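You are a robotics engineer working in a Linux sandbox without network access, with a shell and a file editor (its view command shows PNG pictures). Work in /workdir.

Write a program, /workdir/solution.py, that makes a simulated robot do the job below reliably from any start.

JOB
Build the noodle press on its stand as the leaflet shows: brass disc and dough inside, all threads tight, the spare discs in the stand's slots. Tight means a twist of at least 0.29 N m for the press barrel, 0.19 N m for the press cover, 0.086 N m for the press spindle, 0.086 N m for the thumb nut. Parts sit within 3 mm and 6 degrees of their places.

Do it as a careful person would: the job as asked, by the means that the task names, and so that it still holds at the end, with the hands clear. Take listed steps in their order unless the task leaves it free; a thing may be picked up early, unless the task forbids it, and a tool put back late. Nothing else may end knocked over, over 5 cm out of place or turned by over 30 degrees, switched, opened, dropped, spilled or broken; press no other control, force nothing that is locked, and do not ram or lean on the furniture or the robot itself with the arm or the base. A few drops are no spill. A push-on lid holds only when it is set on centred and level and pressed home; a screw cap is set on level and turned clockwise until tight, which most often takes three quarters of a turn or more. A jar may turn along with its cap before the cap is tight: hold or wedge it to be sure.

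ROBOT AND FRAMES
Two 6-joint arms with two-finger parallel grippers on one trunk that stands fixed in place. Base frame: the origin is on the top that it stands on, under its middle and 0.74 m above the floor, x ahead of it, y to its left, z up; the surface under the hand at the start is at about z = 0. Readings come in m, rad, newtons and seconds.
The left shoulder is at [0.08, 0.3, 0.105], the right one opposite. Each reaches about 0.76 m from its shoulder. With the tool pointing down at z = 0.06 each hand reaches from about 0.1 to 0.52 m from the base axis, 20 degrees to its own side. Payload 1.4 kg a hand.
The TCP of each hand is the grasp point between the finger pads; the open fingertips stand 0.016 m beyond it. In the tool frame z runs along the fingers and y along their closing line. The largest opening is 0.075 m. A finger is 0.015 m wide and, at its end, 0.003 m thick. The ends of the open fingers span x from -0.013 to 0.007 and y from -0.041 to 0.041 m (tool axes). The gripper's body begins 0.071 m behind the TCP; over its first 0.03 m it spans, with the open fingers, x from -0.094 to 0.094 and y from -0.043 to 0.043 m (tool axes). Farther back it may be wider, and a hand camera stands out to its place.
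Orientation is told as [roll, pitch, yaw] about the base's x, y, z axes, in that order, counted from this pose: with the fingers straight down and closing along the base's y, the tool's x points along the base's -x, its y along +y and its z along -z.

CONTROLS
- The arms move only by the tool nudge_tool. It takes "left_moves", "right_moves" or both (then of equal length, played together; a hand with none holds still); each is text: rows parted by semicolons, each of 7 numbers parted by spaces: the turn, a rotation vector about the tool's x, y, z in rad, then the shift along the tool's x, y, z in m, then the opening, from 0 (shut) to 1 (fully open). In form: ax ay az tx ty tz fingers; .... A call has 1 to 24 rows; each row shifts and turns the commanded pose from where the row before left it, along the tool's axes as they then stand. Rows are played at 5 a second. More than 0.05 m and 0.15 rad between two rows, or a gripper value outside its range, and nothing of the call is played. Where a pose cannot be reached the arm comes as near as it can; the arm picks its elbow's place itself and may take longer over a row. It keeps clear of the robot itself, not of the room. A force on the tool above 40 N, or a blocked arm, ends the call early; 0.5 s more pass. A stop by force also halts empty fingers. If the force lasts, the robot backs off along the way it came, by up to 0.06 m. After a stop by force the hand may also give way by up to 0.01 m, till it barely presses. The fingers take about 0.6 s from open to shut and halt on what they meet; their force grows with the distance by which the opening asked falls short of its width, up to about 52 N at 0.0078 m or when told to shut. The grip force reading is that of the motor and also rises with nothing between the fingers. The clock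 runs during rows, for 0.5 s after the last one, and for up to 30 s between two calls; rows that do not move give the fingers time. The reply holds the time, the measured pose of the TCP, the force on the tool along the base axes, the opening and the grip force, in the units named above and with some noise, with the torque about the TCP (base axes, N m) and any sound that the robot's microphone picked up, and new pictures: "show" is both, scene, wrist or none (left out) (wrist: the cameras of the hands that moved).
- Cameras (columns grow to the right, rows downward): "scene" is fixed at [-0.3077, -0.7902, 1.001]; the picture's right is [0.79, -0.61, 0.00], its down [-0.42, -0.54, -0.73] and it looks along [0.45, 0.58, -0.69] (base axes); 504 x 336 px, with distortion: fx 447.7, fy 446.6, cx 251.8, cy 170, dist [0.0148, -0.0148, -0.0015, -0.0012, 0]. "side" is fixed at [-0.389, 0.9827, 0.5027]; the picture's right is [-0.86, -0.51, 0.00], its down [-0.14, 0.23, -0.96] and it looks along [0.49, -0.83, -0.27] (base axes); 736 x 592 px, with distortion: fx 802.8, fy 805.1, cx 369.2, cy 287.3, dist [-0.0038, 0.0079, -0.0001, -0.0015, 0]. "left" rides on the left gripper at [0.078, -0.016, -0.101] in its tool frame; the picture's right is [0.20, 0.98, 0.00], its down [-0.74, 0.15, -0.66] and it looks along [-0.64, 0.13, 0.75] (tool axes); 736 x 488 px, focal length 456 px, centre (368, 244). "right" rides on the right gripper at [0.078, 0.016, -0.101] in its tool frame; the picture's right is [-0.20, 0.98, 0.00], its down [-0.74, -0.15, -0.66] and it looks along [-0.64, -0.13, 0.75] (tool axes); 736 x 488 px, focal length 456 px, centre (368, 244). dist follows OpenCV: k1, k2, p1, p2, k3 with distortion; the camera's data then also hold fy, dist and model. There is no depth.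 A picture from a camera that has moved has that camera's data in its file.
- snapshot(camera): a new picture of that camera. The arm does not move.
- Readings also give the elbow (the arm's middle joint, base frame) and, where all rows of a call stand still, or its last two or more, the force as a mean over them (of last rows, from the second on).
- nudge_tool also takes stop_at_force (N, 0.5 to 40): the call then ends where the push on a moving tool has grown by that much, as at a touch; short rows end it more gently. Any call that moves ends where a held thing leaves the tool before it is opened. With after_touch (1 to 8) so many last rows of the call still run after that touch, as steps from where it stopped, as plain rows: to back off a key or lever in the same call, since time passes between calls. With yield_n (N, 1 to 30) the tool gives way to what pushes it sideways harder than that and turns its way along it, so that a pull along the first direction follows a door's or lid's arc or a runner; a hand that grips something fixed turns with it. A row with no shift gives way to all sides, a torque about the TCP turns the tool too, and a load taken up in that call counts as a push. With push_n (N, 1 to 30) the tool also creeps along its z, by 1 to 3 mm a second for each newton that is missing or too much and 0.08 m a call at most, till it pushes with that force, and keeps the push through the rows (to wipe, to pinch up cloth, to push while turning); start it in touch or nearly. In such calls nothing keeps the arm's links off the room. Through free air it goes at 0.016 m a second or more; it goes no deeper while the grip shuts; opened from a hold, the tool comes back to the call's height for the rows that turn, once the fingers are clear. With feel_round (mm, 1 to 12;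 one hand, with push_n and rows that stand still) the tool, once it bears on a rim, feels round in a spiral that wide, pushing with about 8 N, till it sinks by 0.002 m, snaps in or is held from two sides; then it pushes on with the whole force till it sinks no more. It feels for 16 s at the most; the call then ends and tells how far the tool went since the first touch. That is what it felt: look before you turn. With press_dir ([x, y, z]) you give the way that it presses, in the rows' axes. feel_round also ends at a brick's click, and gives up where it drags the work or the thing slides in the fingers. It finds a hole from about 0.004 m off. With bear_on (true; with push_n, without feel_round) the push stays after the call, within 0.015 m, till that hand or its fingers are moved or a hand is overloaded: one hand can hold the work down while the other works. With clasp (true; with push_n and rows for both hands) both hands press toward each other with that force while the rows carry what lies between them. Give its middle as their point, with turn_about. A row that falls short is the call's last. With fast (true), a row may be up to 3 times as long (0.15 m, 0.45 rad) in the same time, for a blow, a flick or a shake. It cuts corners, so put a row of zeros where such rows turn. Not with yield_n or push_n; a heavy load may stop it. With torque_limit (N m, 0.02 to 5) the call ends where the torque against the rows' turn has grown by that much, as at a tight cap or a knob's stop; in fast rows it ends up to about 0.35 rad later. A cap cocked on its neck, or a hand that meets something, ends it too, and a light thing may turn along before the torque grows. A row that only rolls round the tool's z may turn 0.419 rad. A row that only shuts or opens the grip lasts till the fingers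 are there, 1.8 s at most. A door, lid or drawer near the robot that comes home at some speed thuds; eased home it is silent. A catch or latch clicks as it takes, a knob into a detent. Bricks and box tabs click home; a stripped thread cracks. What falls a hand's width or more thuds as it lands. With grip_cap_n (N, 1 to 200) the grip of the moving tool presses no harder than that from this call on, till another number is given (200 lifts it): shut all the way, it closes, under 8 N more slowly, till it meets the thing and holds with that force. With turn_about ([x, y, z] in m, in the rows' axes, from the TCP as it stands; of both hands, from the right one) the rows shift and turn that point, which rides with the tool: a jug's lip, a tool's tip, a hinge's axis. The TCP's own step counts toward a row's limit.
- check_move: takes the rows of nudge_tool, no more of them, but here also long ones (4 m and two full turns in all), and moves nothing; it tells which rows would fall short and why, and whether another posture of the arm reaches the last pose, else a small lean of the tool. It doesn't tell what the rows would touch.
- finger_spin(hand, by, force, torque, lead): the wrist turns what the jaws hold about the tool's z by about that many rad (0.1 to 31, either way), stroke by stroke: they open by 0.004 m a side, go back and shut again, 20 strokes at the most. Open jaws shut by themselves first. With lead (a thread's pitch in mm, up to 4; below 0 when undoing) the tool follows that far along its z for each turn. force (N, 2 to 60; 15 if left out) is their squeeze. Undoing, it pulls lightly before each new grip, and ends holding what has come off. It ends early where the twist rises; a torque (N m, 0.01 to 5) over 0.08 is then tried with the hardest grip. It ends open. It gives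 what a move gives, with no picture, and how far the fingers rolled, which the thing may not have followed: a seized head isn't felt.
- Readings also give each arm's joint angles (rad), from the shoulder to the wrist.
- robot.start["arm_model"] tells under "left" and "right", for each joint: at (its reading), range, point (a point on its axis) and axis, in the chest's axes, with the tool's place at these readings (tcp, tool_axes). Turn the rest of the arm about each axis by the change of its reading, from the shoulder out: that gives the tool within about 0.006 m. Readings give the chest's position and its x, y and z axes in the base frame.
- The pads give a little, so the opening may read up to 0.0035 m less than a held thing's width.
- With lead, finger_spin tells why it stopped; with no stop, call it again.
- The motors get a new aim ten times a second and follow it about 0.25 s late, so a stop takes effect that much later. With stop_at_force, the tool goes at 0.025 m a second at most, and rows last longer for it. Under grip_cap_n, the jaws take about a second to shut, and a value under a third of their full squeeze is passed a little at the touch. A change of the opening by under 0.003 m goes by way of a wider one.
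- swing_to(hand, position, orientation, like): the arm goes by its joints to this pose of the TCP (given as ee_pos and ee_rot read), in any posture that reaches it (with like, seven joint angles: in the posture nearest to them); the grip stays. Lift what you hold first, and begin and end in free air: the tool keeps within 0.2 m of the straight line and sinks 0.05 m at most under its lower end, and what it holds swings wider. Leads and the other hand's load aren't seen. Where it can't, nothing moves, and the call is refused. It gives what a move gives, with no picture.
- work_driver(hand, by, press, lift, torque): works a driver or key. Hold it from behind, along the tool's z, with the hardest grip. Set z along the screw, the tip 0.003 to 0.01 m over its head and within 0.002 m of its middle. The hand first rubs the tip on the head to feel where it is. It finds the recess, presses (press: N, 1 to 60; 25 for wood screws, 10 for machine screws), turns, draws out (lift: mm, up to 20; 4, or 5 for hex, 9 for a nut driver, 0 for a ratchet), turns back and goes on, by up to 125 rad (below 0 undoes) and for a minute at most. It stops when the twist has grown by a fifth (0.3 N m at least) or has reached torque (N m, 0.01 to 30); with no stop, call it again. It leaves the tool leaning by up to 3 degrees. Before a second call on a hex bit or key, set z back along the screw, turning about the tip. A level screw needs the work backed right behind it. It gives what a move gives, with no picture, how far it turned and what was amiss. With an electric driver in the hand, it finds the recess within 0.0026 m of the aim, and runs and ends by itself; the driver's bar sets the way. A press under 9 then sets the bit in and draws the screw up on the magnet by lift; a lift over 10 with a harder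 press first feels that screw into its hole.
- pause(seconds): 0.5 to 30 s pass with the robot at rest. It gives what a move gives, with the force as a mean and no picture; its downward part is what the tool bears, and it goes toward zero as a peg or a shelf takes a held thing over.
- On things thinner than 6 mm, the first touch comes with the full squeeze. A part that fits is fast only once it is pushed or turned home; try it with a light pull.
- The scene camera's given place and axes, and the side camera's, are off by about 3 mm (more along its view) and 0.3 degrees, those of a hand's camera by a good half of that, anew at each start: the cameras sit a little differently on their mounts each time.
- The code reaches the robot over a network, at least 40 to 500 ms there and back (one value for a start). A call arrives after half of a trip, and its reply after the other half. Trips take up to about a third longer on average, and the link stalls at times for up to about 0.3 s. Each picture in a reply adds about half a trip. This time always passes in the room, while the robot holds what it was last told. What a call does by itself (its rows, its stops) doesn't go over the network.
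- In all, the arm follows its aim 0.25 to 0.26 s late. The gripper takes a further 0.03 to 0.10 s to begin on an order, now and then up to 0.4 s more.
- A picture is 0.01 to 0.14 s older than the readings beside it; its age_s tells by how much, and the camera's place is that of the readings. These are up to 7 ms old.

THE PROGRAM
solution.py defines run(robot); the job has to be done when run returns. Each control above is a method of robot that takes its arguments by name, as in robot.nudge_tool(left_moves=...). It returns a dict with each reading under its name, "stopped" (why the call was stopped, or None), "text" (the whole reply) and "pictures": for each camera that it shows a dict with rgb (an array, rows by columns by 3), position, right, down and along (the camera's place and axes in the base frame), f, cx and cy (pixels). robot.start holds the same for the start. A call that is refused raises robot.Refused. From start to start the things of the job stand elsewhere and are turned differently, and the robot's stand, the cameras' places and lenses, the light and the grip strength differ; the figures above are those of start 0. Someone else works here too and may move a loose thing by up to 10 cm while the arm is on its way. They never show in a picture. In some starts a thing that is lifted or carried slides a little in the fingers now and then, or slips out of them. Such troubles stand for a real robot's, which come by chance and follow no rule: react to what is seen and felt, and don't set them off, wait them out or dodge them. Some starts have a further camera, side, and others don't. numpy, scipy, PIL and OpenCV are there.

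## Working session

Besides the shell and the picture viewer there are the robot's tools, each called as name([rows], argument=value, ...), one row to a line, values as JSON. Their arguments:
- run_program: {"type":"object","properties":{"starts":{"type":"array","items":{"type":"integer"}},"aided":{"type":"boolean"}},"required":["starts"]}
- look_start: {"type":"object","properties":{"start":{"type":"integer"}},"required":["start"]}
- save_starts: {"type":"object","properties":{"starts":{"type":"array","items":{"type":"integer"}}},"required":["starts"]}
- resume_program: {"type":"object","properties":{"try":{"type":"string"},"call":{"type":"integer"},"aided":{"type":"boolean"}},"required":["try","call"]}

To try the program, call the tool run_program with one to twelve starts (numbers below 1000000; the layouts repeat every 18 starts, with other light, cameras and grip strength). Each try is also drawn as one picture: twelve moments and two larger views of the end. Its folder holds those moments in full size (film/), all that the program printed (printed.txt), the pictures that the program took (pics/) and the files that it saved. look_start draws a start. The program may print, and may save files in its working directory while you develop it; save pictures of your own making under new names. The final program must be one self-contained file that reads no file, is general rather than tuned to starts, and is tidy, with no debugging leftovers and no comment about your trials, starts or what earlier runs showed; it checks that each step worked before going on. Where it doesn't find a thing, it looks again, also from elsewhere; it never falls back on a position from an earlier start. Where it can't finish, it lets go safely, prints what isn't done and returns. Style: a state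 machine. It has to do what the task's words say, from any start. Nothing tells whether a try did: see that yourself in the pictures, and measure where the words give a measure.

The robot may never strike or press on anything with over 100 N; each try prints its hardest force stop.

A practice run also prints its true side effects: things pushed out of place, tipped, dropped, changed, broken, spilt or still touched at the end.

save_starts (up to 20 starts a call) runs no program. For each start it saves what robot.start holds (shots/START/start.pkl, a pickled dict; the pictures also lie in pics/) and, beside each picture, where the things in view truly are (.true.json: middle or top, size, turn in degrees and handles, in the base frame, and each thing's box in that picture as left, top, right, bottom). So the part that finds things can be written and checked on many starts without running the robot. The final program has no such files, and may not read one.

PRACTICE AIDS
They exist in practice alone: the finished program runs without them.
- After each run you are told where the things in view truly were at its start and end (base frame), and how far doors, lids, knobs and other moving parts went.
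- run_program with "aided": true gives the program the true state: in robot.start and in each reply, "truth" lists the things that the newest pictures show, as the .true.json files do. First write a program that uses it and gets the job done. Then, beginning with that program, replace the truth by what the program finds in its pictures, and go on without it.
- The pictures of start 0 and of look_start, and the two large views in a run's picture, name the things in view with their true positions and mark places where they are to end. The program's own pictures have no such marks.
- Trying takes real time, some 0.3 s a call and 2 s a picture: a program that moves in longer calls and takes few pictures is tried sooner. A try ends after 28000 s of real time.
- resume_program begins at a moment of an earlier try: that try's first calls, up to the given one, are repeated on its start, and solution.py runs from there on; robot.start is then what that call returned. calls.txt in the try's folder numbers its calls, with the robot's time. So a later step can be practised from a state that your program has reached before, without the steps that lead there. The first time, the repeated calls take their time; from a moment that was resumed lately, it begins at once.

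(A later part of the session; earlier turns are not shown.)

```bash
cd /workdir && ls && wc -l src/*.py && cat src/50_arm.py
```

```text
__pycache__
build.py
dev
dm.py
mk.sh
mont.py
pics
runs
sent.pkl
shots
solution.py
src
src_old
src_old2
src_old3
src_old4
src_old5
src_old6
src_old7
src_old8
src_old9
start0
tools_truth.py
v
     8 src/00_doc.py
    88 src/10_geom.py
   192 src/20_shapes.py
   137 src/25_parts.py
   236 src/30_vision.py
    36 src/35_fingers.py
   122 src/40_kin.py
   113 src/45_room.py
   238 src/50_arm.py
   163 src/55_hand.py
   178 src/60_find.py
   240 src/65_eyes.py
   214 src/68_plan.py
   376 src/70_job.py
     3 src/90_run.py
  2344 total
# ---------------------------------------------------------------------------------------------
# One arm: moving it exactly in spite of its soft joints, and looking through its camera
# ---------------------------------------------------------------------------------------------

STIFFNESS = np.array([80.0, 80, 80, 10, 10, 10])
FRICTION_LAG = np.array([5, 9, 9, 6.5, 5, 4.5]) * 1e-3
ROWS_PER_CALL = 24


class Setback(Exception):
    """A step did not go as planned."""


def eased(count):
    """Fractions of a way, one for each row, that start and stop gently."""
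    rows = np.arange(count) + 0.5
    speed = np.minimum(np.minimum(rows + 0.5, count - rows) / 2, 1)
    return np.cumsum(speed) / speed.sum()


def row(start, goal, opening):
    step = inv(start) @ goal
    numbers = (*rotvec(step), *step[:3, 3], np.clip(opening / FULL_OPENING, 0, 1))
    return " ".join("%.7f" % number for number in numbers)


class Arm:
    """command is the pose that the robot was last given, aim the joint angles that are meant, lead
    the way that each joint last went, and trim what makes up for a miss. held is the pose of the
    load in the tool frame, and gripped the width at which the fingers met it."""

    def __init__(self, robot, hand):
        self.robot, self.hand, self.reply = robot, hand, robot.start
        self.calibration = Calibration(hand)
        self.command, self.aim, self.lead, self.trim = self.reading, self.angles, 0.0, 0.0
        self.opening, self.grip_cap = FULL_OPENING, 200
        self.load, self.held, self.gripped = None, None, 0.0
        self.stated_mount = inv(self.reading) @ camera_pose(robot.start["pictures"][hand])
        self.mount = self.stated_mount

    @property
    def reading(self):
        rotation = Rotation.from_euler("xyz", self.reply[self.hand + "_ee_rot"]).as_matrix()
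        return pose(self.reply[self.hand + "_ee_pos"], rotation @ FINGERS_DOWN)

    @property
    def angles(self):
        return joints(self.hand, self.reading)

    @property
    def lean(self):
        return np.clip((joints(self.hand, self.command) - self.angles) / 0.004, -1, 1)

    @property
    def tool(self):
        return self.calibration.tool(self.angles, self.lean)

    @property
    def aimed(self):
        return self.calibration.tool(self.aim)

    @property
    def width(self):
        return self.reply[self.hand + "_grip_width"]

    @property
    def torque(self):
        """The torque against a clockwise turn about the vertical."""
        return self.reply[self.hand + "_torque"][2]

    @property
    def emptied(self):
        return ("left the tool" in (self.reply.get("stopped") or "")
                or self.reply[self.hand + "_grasp_force"] < 0.8
                or self.width < 0.7 * self.gripped - 2 * MM)

    def solve(self, tool):
        angles = self.calibration.angles(tool)
        if self.calibration.margin(angles).min() < 0:
            raise Setback("a pose is out of reach")
        return angles

    def send(self, commands, fast=False, **stops):
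        """Plays joint commands, one a row. Tells whether one of the given stops cut that short."""
        rows, previous = [], joints(self.hand, self.command)
        longest = np.array([0.048, 0.147]) * (3 if fast else 1)
        for angles in np.clip(commands, JOINT_LOW + 0.004, JOINT_HIGH - 0.004):
            way = twist_between(self.command, chain(self.hand, angles)[0])
            pieces = int((norm(way.reshape(2, 3), axis=1) / longest).max()) + 1
            for target in chain(self.hand, np.linspace(previous, angles, pieces + 1)[1:])[0]:
                rows.append(row(self.command, target, self.opening))
                self.command = target
            previous = angles
        for first in range(0, len(rows), ROWS_PER_CALL):
            moves = {self.hand + "_moves": ";".join(rows[first:first + ROWS_PER_CALL]), **stops}
            self.reply = self.robot.nudge_tool(grip_cap_n=self.grip_cap, fast=fast, **moves)
            if self.reply["stopped"]:
                self.halted()
                if stops and not self.emptied:
                    return True
                raise Setback(self.reply["stopped"])
            if "out of reach" in self.reply["text"]:
                self.regain_command()
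                raise Setback("the %s arm fell short" % self.hand)
            if self.load and self.emptied:
                raise Setback("the %s has left the fingers" % self.load)
        return False

    def halted(self):
        self.command, self.aim, self.lead, self.trim = self.reading, self.angles, 0.0, 0.0

    def regain_command(self):
        """Sets the commanded pose to the present one, where it is only roughly known."""
        self.halted()
        with suppress(self.robot.Refused):
            self.reply = self.robot.swing_to(hand=self.hand,
                                             position=self.reply[self.hand + "_ee_pos"],
                                             orientation=self.reply[self.hand + "_ee_rot"])

    def guarded(self, path):
        """Whether the robot would halt the arm on this path to keep it clear of itself."""
        some = np.unique(np.linspace(0, len(path) - 1, ROWS_PER_CALL).round().astype(int))
        tools = [self.command, *chain(self.hand, np.array(path)[some])[0]]
        rows = ";".join(row(a, b, self.opening) for a, b in zip(tools, tools[1:]))
        answer = self.robot.check_move(**{self.hand + "_moves": rows})["text"]
        dbg("  guard", answer[:300]) if "would meet" in answer else None
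        return "would meet" in answer

    def commands(self, path, trim=0.0, press=0.0):
        """Commands that lead each joint along a path by what friction and the load hold it back,
        and that press down with so many newtons."""
        commands, lift = [], (KINDS[self.load].weight if self.load else 0) - press
        for angles in path:
            self.lead = np.clip(self.lead + (angles + trim - self.aim - self.trim) / 1.5e-3, -1, 1)
            self.aim, self.trim = angles, trim
            tool, points, axes = chain(self.hand, angles)
            sag = lift * np.cross(axes, apply(tool, PAD) - points)[:, 2] / STIFFNESS
            commands.append(angles + trim + FRICTION_LAG * self.lead + sag)
        return commands

    def straight(self, start, goal, step_mm):
        """Joint angles along a straight line of the tool."""
        way = twist_between(start, goal)
        count = max(norm(way[:3]) / (step_mm * MM), norm(way[3:]) / 0.1)
        return self.solve(twisted(start, np.outer(eased(int(count + 2)), way), start[:3, 3]))

    def paced(self, corners, speed=1.0):
        """Joint angles, a row apart at travelling speed, along straight lines of the joints."""
        fine = np.vstack([np.linspace(a, b, 8) for a, b in zip(corners, corners[1:])])
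        tools = chain(self.hand, fine)[0]
        shifts = norm(np.diff(tools[:, :3, 3], axis=0), axis=1)
        turns = norm(np.diff(tools[:, :3, :3], axis=0), axis=(1, 2)) / np.sqrt(2)
        rows = np.r_[0, np.cumsum(np.maximum(shifts / 0.04, turns / 0.135) / speed + 1e-6)]
        marks = eased(int(rows[-1] + 2.5)) * rows[-1]
        return np.transpose([np.interp(marks, rows, column) for column in fine.T])

    def follow(self, path):
        self.send(self.commands([*path, path[-1]]))

    def move(self, *goals, step_mm=10.0):
        starts = (self.aimed, *goals)
        self.follow(np.vstack([self.straight(a, b, step_mm) for a, b in zip(starts, goals)]))

    def creep(self, goal):
        """Goes through free air by short steps, each of which makes up for some of the miss."""
        start = self.aimed
        way = twist_between(start, goal)
        for share in np.linspace(0, 1, int(norm(way[:3]) / (2.6 * MM)) + 2)[1:]:
            trim = self.trim + 0.5 * (self.aim - self.calibration.angles(self.tool))
            self.send(self.commands([self.solve(twisted(start, share * way, start[:3, 3]))], trim))
            dbg("  creep", share, twist_between(self.aimed, self.tool, (self.tool @ self.held)[:3, 3] if self.load else None) / U, self.trim * 1e3)

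    def lower(self, goal):
        """Sinks by short steps to just under a goal, or until something bears the tool. Tells how
        high over the goal it ends."""
        height = (self.aimed - goal)[2, 3]
        while -2 * MM < (self.tool - goal)[2, 3] < height + 5.5 * MM:
            height -= 2.5 * MM
            self.send(self.commands([self.solve(shifted(goal, height * Z))], self.trim))
        dbg("  lowered", height / MM, twist_between(goal, self.tool, (goal @ self.held)[:3, 3]) / U)
        return (self.tool - goal)[2, 3]

    def rub(self, goal, centre, count):
        """Goes to and fro over a goal, another way at each count, while a rim bears the load. Gives
        the goal, moved under the tool if that has sunk."""
        rows, height = (count + np.arange(1, ROWS_PER_CALL + 1) / ROWS_PER_CALL), self.tool[2, 3]
        shifts = rot(np.outer(3.7 * rows, Z)) @ X * np.sin(3 * np.pi * rows)[:, None]
        turns = np.outer(np.sin(2 * np.pi * rows), Z)
        twists = np.c_[shifts * min(3 + count / 2, 5) * MM, turns * min(2 + count, 6) * DEG]
        self.send(self.commands(self.solve(twisted(self.aimed, twists, centre)), self.trim))
        dbg("  rubbed", count, twist_between(goal, self.tool, centre) / U, self.reply[self.hand + "_wrist_force"])
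        if self.tool[2, 3] > height - 2.5 * MM:
            return goal
        return twisted(goal, twist_between(goal, self.tool, centre) * [1, 1, 0, 0, 0, 1], centre)

    def arc(self, start, centre, angle, sink=0.0, step=0.14):
        """Joint angles that turn the tool clockwise about an upright axis."""
        twists = np.outer(eased(int(abs(angle) / step + 2.5)), np.r_[-sink * Z, -angle * Z])
        return self.solve(twisted(start, twists, centre))

    def shut(self, squeeze):
        """Closes the fingers. On a soft thing they are then kept from going much further."""
        self.opening, self.grip_cap, soft = 0, squeeze, squeeze < 8
        self.send([joints(self.hand, self.command)] * (2 if soft else 1))
        self.gripped = self.width
        if soft:
            self.opening = self.width - 1.8 * MM

    def release(self, opening):
        """Takes the strain off the arm, and opens the fingers."""
        self.aim, self.lead, self.trim, self.load = self.angles, 0.0, 0.0, None
        self.send([self.aim])
        self.opening = min(opening, FULL_OPENING)
        self.send([self.aim] * 2)

    def find_mount(self, pictures):
        """Finds where the camera sits from how the open fingers show in its pictures."""
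        views = [View(picture) for picture in pictures]
        for view in views:
            view.camera = self.stated_mount
        wires, offsets = finger_wires(self.hand, self.width), np.arange(-7, 7.1, 0.5) * MM
        moves = np.array([pose(self.stated_mount[:3, :3] @ [a, b, 0])
                          for a in offsets for b in offsets])
        best = moves[rate_moves(views, wires, np.eye(4), moves, 3).argmax()]
        fit = Fit(views, wires, np.eye(4), spread(2, 0.2), (6, 4, 2),
                  pivot=self.stated_mount[:3, 3], start=best)
        self.mount = inv(fit.place) @ self.stated_mount

    def picture(self):
        return self.robot.snapshot(camera=self.hand)["pictures"][self.hand]

    def look(self):
        view = View(self.picture())
        view.camera = self.tool @ self.mount
        mask_fingers(view, self.tool, self.width)
        return view
```

```bash
cd /workdir && cat src/70_job.py
```

```text
# ---------------------------------------------------------------------------------------------
# The state machine. Each state is a method that returns the next one.
# ---------------------------------------------------------------------------------------------

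MOST_SETBACKS, MOST_STATES = 8, 70  # for one step of the leaflet
MOST_RUBS = 10
AHEAD = [(-30, -15, 0, 15, 30)]
BOTH_SIDES = [(-50, -40, -30, -20), (20, 30, 40, 50)]


class Job:
    def __init__(self, robot):
        self.robot = robot
        self.arms = [Worker(robot, hand) for hand in SIDE]
        self.arms[0].other, self.arms[1].other = self.arms[::-1]
        self.room = self.eyes = self.step = self.planner = None
        self.arm = self.grip = self.target = self.stance = self.sweep = None
        self.placed = False  # whether the step's part has been let go at its place
        self.setbacks = self.states = self.turns = self.stalls = 0

    def run(self, state):
        while state:
            self.states += 1
            if self.setbacks > MOST_SETBACKS or self.states > MOST_STATES:
                state = self.finish
            mark(self, state)
            try:
                state = state()
            except (Setback, self.robot.Refused) as setback:
                print("Setback in %s: %s" % (state.__name__, setback))
                dbg("SETBACK", setback)
                self.setbacks += 1
                state = self.recover

    def wake(self):
        """Raises the hands, and finds their cameras' mounts and the board."""
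        start = self.robot.start["pictures"]
        for arm in self.arms:
            arm.lift(0.015)
            arm.move(arm.polar(0.25, 5 * self.setbacks, 0.2, 25), step_mm=20)
            arm.regain_command()
            arm.find_mount([start[arm.hand], arm.picture()])
        fixed = [name for name in start if name not in SIDE]
        board, rate = find_board([View(self.robot.snapshot(camera=name)["pictures"][name])
                                  for name in fixed])
        dbg("board", board[:2, 3], rate)
        if rate < 0.1:
            raise Setback("the board isn't in sight")
        self.room = self.arms[0].room = self.arms[1].room = Room(board)
        self.eyes = Eyes(self.room, self.arms)
        return self.choose_step

    def choose_step(self):
        self.step = next((step for step in STEPS if step.name not in self.room.mounted), None)
        self.setbacks, self.states, self.placed = 0, 0, False
        return self.find if self.step else self.finish

    def find(self):
        if self.step.name == HANDLE:
            self.eyes.see_square(self.arm)
        if self.step.name in self.room.lost:
            self.eyes.seek_lost()
        if self.step.name in self.room.lost:
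            raise Setback("the %s isn't in sight" % self.step.name)
        return self.pick

    def pick(self):
        room, name, kind = self.room, self.step.name, self.step.kind
        self.planner, self.placed, self.turns = Planner(room, self.arms, self.step), False, 0
        self.arm, self.grip, tool = self.planner.grasp()
        arm = self.arm
        arm.opening, arm.grip_cap = self.grip.opening, kind.squeeze
        arm.travel(stand_off(room.places[name] @ tool))
        self.eyes.refit(name, self.eyes.look(arm), 2.5, 1.5)
        arm.move(shifted(room.places[name] @ tool, 10 * MM * Z))
        self.eyes.refit(name, self.eyes.look(arm), 1.5, 1)
        arm.creep(room.places[name] @ tool)
        arm.shut(kind.squeeze)
        dbg("width", arm.width / MM, arm.reply[arm.hand + "_grasp_force"])
        if not self.grip.fits(arm.width):
            room.lose(name)
            raise Setback("the fingers missed the %s" % name)
        helds = inv(arm.tool) @ room.places.pop(name) @ kind.symmetries
        arm.load = name
        arm.held = self.grip.centred(helds[np.trace(helds @ self.grip.tool, 0, 1, 2).argmax()])
        arm.lift(0.045 if name == SPINDLE else 0.03)
        if self.eyes.see_load(arm, self.eyes.look(arm)) < 0.25 and name in SPARES:
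            self.lose_load()
            raise Setback("the %s isn't between the fingers" % name)
        return self.carry

    def carry(self):
        direct, self.target = self.planner.delivery(self.arm, self.grip)
        if not direct:
            return self.regrip
        self.arm.travel(shifted(self.target, (self.step.depth + 0.02) * Z) @ inv(self.arm.held))
        return self.aim

    def regrip(self):
        """Puts the part on the ground, to be taken anew."""
        self.set_down(self.target)
        self.eyes.refit(self.step.name, self.eyes.look(self.arm), 2.5, 2)
        return self.pick

    def aim(self):
        """Holds the part over its place, and sees from three sides how far it is off."""
        arm, step, room = self.arm, self.step, self.room
        self.eyes.see_load(arm, self.eyes.look(arm))
        goal = self.target @ inv(arm.held)
        arm.move(shifted(goal, (step.depth + 8 * MM) * Z), step_mm=4)
        turns = np.outer([0, -0.8, -1.6] if step.thread else [0], Z)
        views = self.watch(turn_about(step.entry(room), turns) @ goal, BOTH_SIDES)
        on_stand = inv(room.stand) @ self.target
        self.eyes.track_stand(views)
        views.append(self.eyes.look(arm))
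        self.eyes.see_load(arm, views[-1])
        guess, doubt = arm.tool @ arm.held, spread(1.6, self.grip.play)
        keep("aim", views, guess)
        seen, _ = self.eyes.sight(step, step.kind.pinched, guess, doubt, views)
        self.target = guess @ inv(seen) @ room.stand @ on_stand
        return self.insert

    def insert(self):
        """Lowers the part into its place. Where it lands on the rim, it is rubbed in lightly."""
        arm, step = self.arm, self.step
        goal = self.target @ inv(arm.held)
        for tolerance in np.arange(0.7, 1.5, 0.1) * MM:
            arm.move(shifted(goal, (step.depth + 11 * MM) * Z), step_mm=5)
            arm.creep(shifted(goal, max(step.depth + MM, 0) * Z))
            tell(step.name, step.parent)
            if step.depth > 0 or norm((arm.tool @ arm.held - self.target)[:2, 3]) < tolerance:
                break
        rubs = 0
        while step.depth > 0 and arm.lower(goal) > step.tolerance:
            if rubs == MOST_RUBS:
                raise Setback("the %s doesn't go in" % step.name)
            goal, rubs = arm.rub(goal, self.target[:3, 3], rubs), rubs + 1
            tell(step.name, step.parent)
        tell(step.name, step.parent)
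        self.target = goal @ arm.held
        if step.thread:
            return self.start_thread
        self.let_go()
        return self.check

    def start_thread(self):
        """Gives the part its first turn before the fingers let it go."""
        arm, centre = self.arm, self.target[:3, 3]
        turns = np.arange(1, 10) * 10 * DEG
        clear = arm.dislike(turn_about(centre, np.outer(-turns, Z)) @ arm.tool) < 6
        angle = 10 * DEG * np.cumprod(clear).sum()
        arm.send(arm.commands(arm.arc(arm.aimed, centre, angle)), torque_limit=0.2)
        dbg("first turn", angle / DEG, (arm.tool @ arm.held - self.target)[:3, 3] / MM, arm.torque)
        tell(self.step.name)
        self.let_go()
        return self.take_stance

    def take_stance(self):
        """Brings the hand that can turn the part best to the start of its stroke."""
        self.gauge()
        arm, self.stance, self.sweep = self.planner.stroke()
        if arm is not self.arm:
            self.arm.park()
        self.arm, self.stalls, start = arm, 0, self.stroke_pose(0)
        above = arm.calibration.tool(arm.raised(arm.solve(start), 0.035, 0.05))
        turns = np.outer(np.linspace(0, -self.sweep, 6), Z)
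        self.watch([above, *turn_about(self.step.entry(self.room), turns) @ start], AHEAD)
        arm.opening = self.grip.opening
        arm.travel(above)
        self.eyes.look(arm)
        return self.screw

    def screw(self):
        """Runs the thread in by a few strokes."""
        arm, step, thread = self.arm, self.step, self.step.thread
        centre = step.entry(self.room)
        arm.move(self.stroke_pose(0))
        self.eyes.look(arm)
        for last in (False, False, True):
            self.grip_part(thread.squeeze)
            forth = arm.arc(self.stroke_pose(0), centre, self.sweep, 1.5 * MM)
            snug = arm.send(arm.commands(forth), torque_limit=min(0.1, thread.torque / 4))
            turned = -twist_between(self.stroke_pose(0), arm.aimed)[5]
            self.turns += turned / (2 * np.pi)
            self.stalls = self.stalls + 1 if snug else 0
            dbg("stroke", self.turns, snug, turned / DEG, "T", arm.torque, "w", arm.width / MM)
            tell(step.name, "press stand")
            arm.release(self.grip.opening)
            self.room.put(step.name, shifted(self.room.places[step.name],
                                             -thread.lead * turned / (2 * np.pi) * Z))
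            height = self.gauge() if snug or last else None
            back = arm.arc(self.stroke_pose(turned), centre, -turned, step=0.28)
            arm.send(arm.commands(back), fast=True)
            if snug:
                break
        if self.stalls >= 3 or self.overdue or (snug and height < step.seat + 2 * MM):
            return self.tighten
        return self.screw

    def tighten(self):
        """Twists the part by small steps with a firm grip, bearing down to hold the stand."""
        arm, thread, centre = self.arm, self.step.thread, self.step.entry(self.room)
        start = 0.3 * self.sweep
        arm.follow(arm.arc(self.stroke_pose(0), centre, start))
        self.grip_part(45)
        for count in range(1, 21):
            turned = start + count * thread.notch * DEG
            arm.send(arm.commands([arm.solve(self.stroke_pose(turned))], press=thread.press))
            dbg("twist", count * thread.notch, arm.torque, arm.reply[arm.hand + "_wrist_force"], -twist_between(self.stroke_pose(start), arm.tool)[5] / DEG)
            tell(self.step.name, "press stand", RING, SPINDLE, COVER)
            tight = arm.torque > thread.torque
            if tight:
                break
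        arm.release(self.grip.opening)
        if not tight and not self.overdue:
            arm.follow(arm.arc(self.stroke_pose(turned), centre, -turned))
            return self.screw
        arm.lift(0.035)
        return self.check if tight else self.start_over

    def start_over(self):
        """A part that turns without getting tight is set on anew, the barrel the other way up."""
        self.placed = False
        if self.step.name == BARREL:
            self.room.put(BARREL, self.room.places[BARREL] @ self.step.kind.over)
        raise Setback("the %s doesn't take its thread" % self.step.name)

    def check(self):
        """Looks whether the part sits in its place."""
        room, step, arm = self.room, self.step, self.arm
        if step.name in (DOUGH, PISTON):
            arm.opening = FULL_OPENING
            arm.view_from(step.entry(room), (0.17, 0.19, 0.22), range(35, 75, 5), (-15, 0, 15), 40)
        views = [self.eyes.look(arm), self.eyes.look(arm.other)]
        seat = self.seat(step.seat)
        keep("check", views, seat)
        if not self.eyes.seated(step, views, seat):
            raise Setback("the %s doesn't sit in its place" % step.name)
        room.put(step.name, seat)
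        room.mounted.append(step.name)
        return self.choose_step

    def tamp(self):
        """Rubs a part that has caught on the rim down with the shut fingertips."""
        arm, step = self.arm, self.step
        tool = pose(step.entry(self.room), (self.target @ inv(arm.held))[:3, :3]) @ pose(-0.015 * Z)
        arm.shut(10)
        arm.travel(shifted(tool, (2 * step.kind.middle[2] + 0.01) * Z))
        arm.lower(shifted(tool, -0.011 * Z))
        arm.lift(0.045)
        arm.release(FULL_OPENING)
        return self.check

    def take_back(self):
        """Sees what has become of a part that didn't come to sit in its place."""
        room, step = self.room, self.step
        views = [self.eyes.look(arm) for arm in self.arms]
        place, merit = max((self.eyes.locate(step, shifted(self.target, rise * MM * Z), views)
                            for rise in (0, 7, 14, 21)), key=lambda found: found[1])
        if merit > 0.27 and step.name not in INNER:
            room.put(step.name, place)
        else:
            room.lose(step.name)
        return self.find

    def recover(self):
        """Gets the hands clear after a setback and takes up the step again."""
        arm = self.arm
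        if not arm:
            return self.find if self.room else self.wake
        if arm.load and arm.emptied:
            self.lose_load()
        if not arm.load:
            arm.release(max(arm.opening, arm.width + 12 * MM))
        if arm.gaps(arm.aim, loaded=True).min() < 10 * MM:
            arm.lift(0.04)
        if not self.placed:
            with suppress(Setback):
                arm.other.park()
            return self.carry if arm.load else self.find
        self.watch([arm.aimed], AHEAD)
        if self.step.thread:
            return self.take_stance
        return self.tamp if self.step.name in INNER and self.setbacks % 3 else self.take_back

    def finish(self):
        if self.arm and self.arm.load:
            with suppress(Setback, self.robot.Refused):
                self.arm.lift(0.04)
                self.set_down(self.planner.relay(self.arm, self.grip)[1])
        for arm in self.arms if self.room else []:
            with suppress(Setback, self.robot.Refused):
                if not arm.load:
                    arm.release(max(arm.opening, arm.width + 12 * MM))
                arm.park()
        mounted = self.room.mounted if self.room else []
        missing = [step.name for step in STEPS if step.name not in mounted]
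        print("Not done: " + ", ".join(missing) if missing else "The press is built.")

    # What the states share

    @property
    def overdue(self):
        return self.turns > (self.step.let_go - self.step.seat) / self.step.thread.lead + 1.5

    def watch(self, tools, sides):
        """Pictures of the step's place from the other hand, which keeps clear of these poses."""
        arm, point = self.arm, self.step.entry(self.room)
        arm.other.opening = FULL_OPENING
        postures = [arm.aim, *arm.calibration.angles(np.array(tools))]
        views = [self.eyes.look(arm.other) for yaws in sides
                 if arm.other.view_from(point, (0.25, 0.28, 0.32, 0.37), (15, 25, 35, 45), yaws,
                                        beside=postures)]
        if not views:
            arm.other.park()
        return views

    def set_down(self, place):
        arm = self.arm
        arm.travel(stand_off(place @ inv(arm.held)))
        self.eyes.see_load(arm, self.eyes.look(arm))
        goal = place @ inv(arm.held)
        arm.move(shifted(goal, 12 * MM * Z))
        arm.creep(shifted(goal, 6 * MM * Z))
        arm.lower(goal)
        if arm.load in LOOSE:
            place = self.room.levelled(self.step.kind, place)
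        self.room.put(arm.load, place)
        arm.release(self.grip.opening)
        arm.move(shifted(goal, 12 * MM * Z), stand_off(goal))

    def seat(self, height):
        """The part's pose at this height, turned the way it was brought."""
        seats = self.step.targets(self.room, height)
        return seats[np.abs(seats[:, :3, 0] @ self.target[:3, 0]).argmax()]

    def let_go(self):
        self.room.put(self.step.name, self.seat(self.step.let_go))
        self.placed = True
        self.arm.release(self.arm.width + 10 * MM)
        self.arm.lift(0.035)

    def lose_load(self):
        """Takes note that the fingers are empty. The part may have gone into its place."""
        step, arm = self.step, self.arm
        place, arm.load = arm.tool @ arm.held, None
        self.placed = norm(place[:3, 3] - step.entry(self.room)) < 0.035
        self.room.put(step.name, self.seat(step.let_go) if self.placed else place)
        if not self.placed:
            self.room.lose(step.name)

    def grip_part(self, squeeze):
        self.arm.shut(squeeze)
        if not self.grip.fits(self.arm.width):
            raise Setback("the fingers missed the %s" % self.step.name)

    def stroke_pose(self, turned):
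        return pose(self.room.places[self.step.name][:3, 3]) @ about(Z, -turned) @ self.stance

    def gauge(self):
        """Measures how high a threaded part stands on its parent."""
        room, step = self.room, self.step
        views = [self.eyes.look(self.arm), self.eyes.look(self.arm.other)]
        base = step.base(room)
        keep("gauge", views, base)
        place, merit = self.eyes.locate(step, room.places[step.name], views)
        if merit < 0.12:
            self.placed = False
            room.lose(step.name)
            raise Setback("the %s isn't on its thread" % step.name)
        height = (place - base)[2, 3]
        dbg("gauge", height / MM, merit)
        room.put(step.name, shifted(base, max(height, step.seat) * Z))
        return height
```

```bash
cd /workdir && cat src/68_plan.py && cat dev/z3.py
```

```text
# ---------------------------------------------------------------------------------------------
# The leaflet's steps, and the choice of grips for them
# ---------------------------------------------------------------------------------------------

class Thread(NamedTuple):
    """A thread's lead and the squeeze in N that runs it in. It is tightened in steps of notch
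    degrees, bearing down with press newtons, until the torque reads so many N m."""
    lead: float
    squeeze: float
    notch: float
    press: float
    torque: float


class Step:
    """A part goes onto its parent, or onto the stand.

    Heights in mm over the parent's foot: where the part ends, where it starts to go in, and where
    the fingers let it go.
    """

    def __init__(self, name, parent, seat, mouth, let_go=None, thread=None):
        self.name, self.parent, self.thread, self.kind = name, parent, thread, KINDS[name]
        self.seat, self.mouth = seat * MM, mouth * MM
        self.let_go = self.seat if let_go is None else let_go * MM
        self.depth = self.mouth - self.let_go
        self.tolerance = 0.28 * self.depth + MM

    def base(self, room):
        """The part's pose at height zero."""
        if self.name in SPARES:
            return shifted(room.stand @ SLOTS[self.name], -self.seat * Z)
        return room.places[self.parent] if self.parent else room.stand

    def bearer(self, room):
        return room.thing(self.parent) if self.parent else (STAND, room.stand)

    def entry(self, room):
        return self.base(room)[:3, 3] + self.mouth * Z

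    def targets(self, room, height):
        """The part's poses at this height. The handle mustn't bar the way to the slots."""
        base = shifted(self.base(room), height * Z)
        if self.name != HANDLE:
            return base[None]
        places = base @ about(Z, np.array([0, np.pi / 2]))
        bearings = heading((inv(room.stand) @ places)[:, :3, 0])
        return places[np.abs(wrap(bearings - 66 * DEG, np.pi)) > 28 * DEG]


STEPS = [
    Step(RING, None, 0, 6.4),
    Step(BRASS, RING, 3.5, 17.5, let_go=19.5),
    Step(BARREL, RING, 5.3, 16, let_go=10.3, thread=Thread(2 * MM, 14, 2, 8, 0.58)),
    Step(DOUGH, BARREL, 0, 85, let_go=57),
    Step(PISTON, BARREL, 56, 85, let_go=66),
    Step(COVER, BARREL, 73, 85, let_go=78, thread=Thread(2 * MM, 12, 2, 6, 0.53)),
    Step(SPINDLE, COVER, 4.5, 25.7, let_go=22, thread=Thread(4 * MM, 18, 1.5, 5, 0.35)),
    Step(HANDLE, SPINDLE, 83, 103),
    Step(NUT, SPINDLE, 93, 103, let_go=98, thread=Thread(1 * MM, 18, 1.5, 5, 0.35)),
    *[Step(name, None, 23, 34) for name in SPARES]]

RELAY_COST = 2.5  # what it is worth to save setting a part down and taking it anew


def stand_off(tools):
    return shifted(tools @ pose(-0.035 * Z), 0.015 * Z)


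class Planner:
    """Finds the cheapest way to bring a step's part to its place: by one grip or, with the part
    set down in between, by several. Costs are arrays by arm, grip and the part's symmetry."""

    def __init__(self, room, arms, step):
        self.room, self.arms, self.step, self.kind = room, arms, step, step.kind
        self.grip_costs = np.array([grip.cost for grip in self.kind.grips])
        self.onward = self.table(self.giving).min(-1)
        self.relays, self.relay_costs = [], []

    def table(self, cost):
        return np.array([[cost(arm, tools, grip)
                          for tools, grip in zip(self.kind.tools, self.kind.grips)]
                         for arm in self.arms])

    def dislike(self, arm, tools, opening):
        return arm.dislike(tools, opening, [self.step.name], [arm.other.solve(arm.other.parked)])

    def giving(self, arm, tools, grip):
        step, opening = self.step, grip.width + 6 * MM
        low, high = (step.targets(self.room, height)[:, None] @ tools
                     for height in (step.let_go + 2 * MM, step.mouth + 0.02))
        sight_line = unit((step.entry(self.room) - shoulder(arm.other.hand)) * [1, 1, 0])
        return (self.dislike(arm, low, opening) + 0.5 * self.dislike(arm, high, opening)
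                + 5 * np.maximum(low[..., :3, 2] @ sight_line - 0.3, 0)).reshape(-1)

    def taking(self, place, arm, tools, grip):
        return (self.dislike(arm, place @ tools, grip.opening)
                + 0.5 * self.dislike(arm, stand_off(place @ tools), grip.opening))

    def free_spots(self, rounds):
        """Clear and level places to set a part down: near each arm, farther out, and between."""
        spots = np.array([tile + shift for tile in GROUND for shift in grid(0.03, 0.02)])
        heights = self.room.ground(spots[:, None] + grid(0.035, 0.035))
        spots = spots + heights[:, 4:5] * Z
        clearance = np.min([shape.distance(apply(inv(place), spots + 0.045 * Z))
                            for shape, place in self.room.obstacles([self.step.name])[1:-1]
                            + [(FIXTURES, self.room.board)]], 0)
        worth = (np.minimum(clearance, 0.08) - 10 * np.ptp(heights, 1)
                 - np.maximum(np.abs(spots[:, 1]) - 0.42, 0) - np.maximum(0.13 - spots[:, 0], 0))
        left, right = (norm((spots - shoulder(hand))[:, :2], axis=1) for hand in SIDE)
        between, chosen = np.maximum(np.maximum(left, right) - 0.37, 0), []
        for astray in [left - 0.27, right - 0.27, left - 0.37, right - 0.37] + [between] * rounds:
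            chosen.append(spots[(worth - 0.5 * np.abs(astray)).argmax()] * [1, 1, 0])
            worth -= 2 * np.maximum(0.05 - norm((spots - chosen[-1])[:, :2], axis=1), 0)
        return np.array(chosen)

    def rests(self, overturned):
        """The poses in which the part can be set down."""
        room, name, kind = self.room, self.step.name, self.kind
        if kind.shape is DISC:
            return room.board @ np.array([LAID_OUT[name]] + (PEDESTALS if name in SPARES else []))
        lying = 90 + np.arctan2(1.25 * MM, kind.middle[2]) / DEG
        attitudes = tipped([0], 1) + (tipped([lying], 8) if overturned else [])
        if len(kind.symmetries) < 24:
            attitudes += list(about(Z, np.arange(20, 180, 20) * DEG))
        if name == SPINDLE:
            attitudes = ATTITUDES[SPINDLE][::3]
        spots = self.free_spots(1 if overturned else 6)
        places = np.vstack([room.resting(kind, attitude, spots) for attitude in attitudes])
        return places[np.ptp(room.ground(apply(places, 1.2 * kind.corners)), 1) == 0]

    def plan_relays(self, overturned):
        if len(self.relays):
            return
        self.relays = self.rests(overturned)
        taking = self.table(partial(self.taking, self.relays[:, None])).min(-1)
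        for _ in range(2):
            rest = (self.grip_costs + self.onward)[..., None]
            self.relay_costs = RELAY_COST + (taking + rest).min((0, 1))
            self.onward = np.minimum(self.onward, (taking + self.relay_costs).min(-1))

    def overturned(self, place):
        return (place @ self.kind.symmetries)[:, 2, 2].max() < 0.5

    def grasp(self):
        """The arm, the grip and the tool's pose in the part's frame to take the part with."""
        place = self.room.places[self.step.name]
        taking = self.table(partial(self.taking, place)) + self.grip_costs[:, None]
        for _ in range(40):
            direct = (taking + self.onward[..., None]).min()
            if not direct < taking.min() + self.onward.min() + RELAY_COST:
                self.plan_relays(self.overturned(place))
            total = taking + np.minimum(self.onward, 99)[..., None]
            if total.min() == np.inf:
                break
            best = np.unravel_index(total.argmin(), total.shape)
            arm, grip = self.arms[best[0]], self.kind.grips[best[1]]
            tool = self.kind.tools[best[1:]]
            inward = unit((shoulder(arm.hand) - place[:3, 3]) * [1, 1, 0])
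            nearer = shifted(place @ tool, 6 * MM * inward)
            corners = arm.calibration.angles(np.array([stand_off(nearer), nearer]))
            dbg("grasp", arm.hand, "grip", best[1], "pitch", tilt(place @ tool @ about(X, np.pi)) / DEG, "total", total.min(), "take", taking[best], "min", taking.min(), self.onward.min(), "relays", len(self.relays))
            arm.other.park()
            if not arm.guarded(arm.paced([arm.aim, arm.solve(arm.parked), *corners])):
                return arm, grip, tool
            taking[best] = np.inf
        self.room.lose(self.step.name)
        raise Setback("no hand can take the %s" % self.step.name)

    def relay(self, arm, grip):
        """The cost and the pose of the best place to set the held part down."""
        self.plan_relays(self.overturned(arm.tool @ arm.held))
        tools = self.kind.symmetries @ inv(arm.held)
        costs = (self.taking(shifted(self.relays[:, None], 3 * MM * Z), arm, tools, grip)
                 + np.minimum(self.relay_costs, 99)[:, None])
        relay, turn = np.unravel_index(costs.argmin(), costs.shape)
        return costs.min(), self.relays[relay] @ self.kind.symmetries[turn]

    def delivery(self, arm, grip):
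        """Whether the held part can go straight to its place, and its pose there or at a relay."""
        tools = self.kind.symmetries @ inv(arm.held)
        targets = self.step.targets(self.room, self.step.let_go)[:, None] @ self.kind.symmetries
        costs = self.giving(arm, tools, grip)
        if not costs.min() < self.onward.min() + RELAY_COST:
            cost, relay = self.relay(arm, grip)
            dbg("delivery", costs.min(), "relayed", cost)
            if cost < costs.min():
                return False, relay
        if costs.min() == np.inf:
            raise Setback("no place to bring the %s to" % self.step.name)
        if self.step.thread:
            turned = [self.giving(arm, about(Z, -angle * DEG) @ tools, grip)
                      for angle in (30, 60, 90)]
            costs = costs + np.minimum(turned, 4).sum(0)
        return True, targets.reshape(-1, 4, 4)[costs.argmin()]

    def stroke(self):
        """The arm, the tool's pose in the part's frame and the angle of a stroke that turns it."""
        step, choices = self.step, []
        ends = pose([self.room.places[step.name][:3, 3] + 8 * MM * Z,
                     step.base(self.room)[:3, 3] + step.seat * Z])
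        for arm in self.arms:
            for grip in self.kind.grips:
                tools = about(Z, np.arange(0, -360, -10) * DEG) @ grip.tool
                worst = costs = self.dislike(arm, ends[:, None] @ tools, grip.opening).max(0)
                for tens in range(1, 17):
                    worst = np.maximum(worst, np.roll(costs, -tens))
                    choices.append((grip.cost + worst.min() + 20 / tens, arm, tools[worst.argmin()],
                                    tens * 10 * DEG))
        cost, *choice = min(choices, key=lambda choice: choice[0])
        dbg("stroke", cost, choice[0].hand, "pitch", np.arccos(-choice[1][2, 2]) / DEG, choice[2] / DEG)
        if cost == np.inf:
            raise Setback("no hand can turn the %s" % step.name)
        return choice
def run(robot):
    t=[robot.start['time']]
    def go(os,z=0):
        r=robot.nudge_tool(**{H+'_moves':';'.join(['0 0 0 0 0 %f %f'%(z,o/75) for o in os])},grip_cap_n=CAP); d=r['time']-t[0]; t[0]=r['time']
        w=r[H+'_grip_width']*1e3; s.append('%.1f:%.1f/%.1f%s'%(d,w,r[H+'_grasp_force'],'!'*bool(r['stopped']))); return w,r[H+'_grasp_force'],r['stopped']
    for k in range(CYCLES):
        s=[]
        for os in PLAN:
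            for _ in range(3):
                if not go(os)[2]: break
        w,f,_=go(os[-1:]*2,z=0.0002*(-1)**k); print(*s,end=' | '); go([54])
        if w+f/1.2<33.3: print('DENT'); break
H='right';CYCLES=24;CAP=200
PLAN=[[34.6],[31.4]]
```

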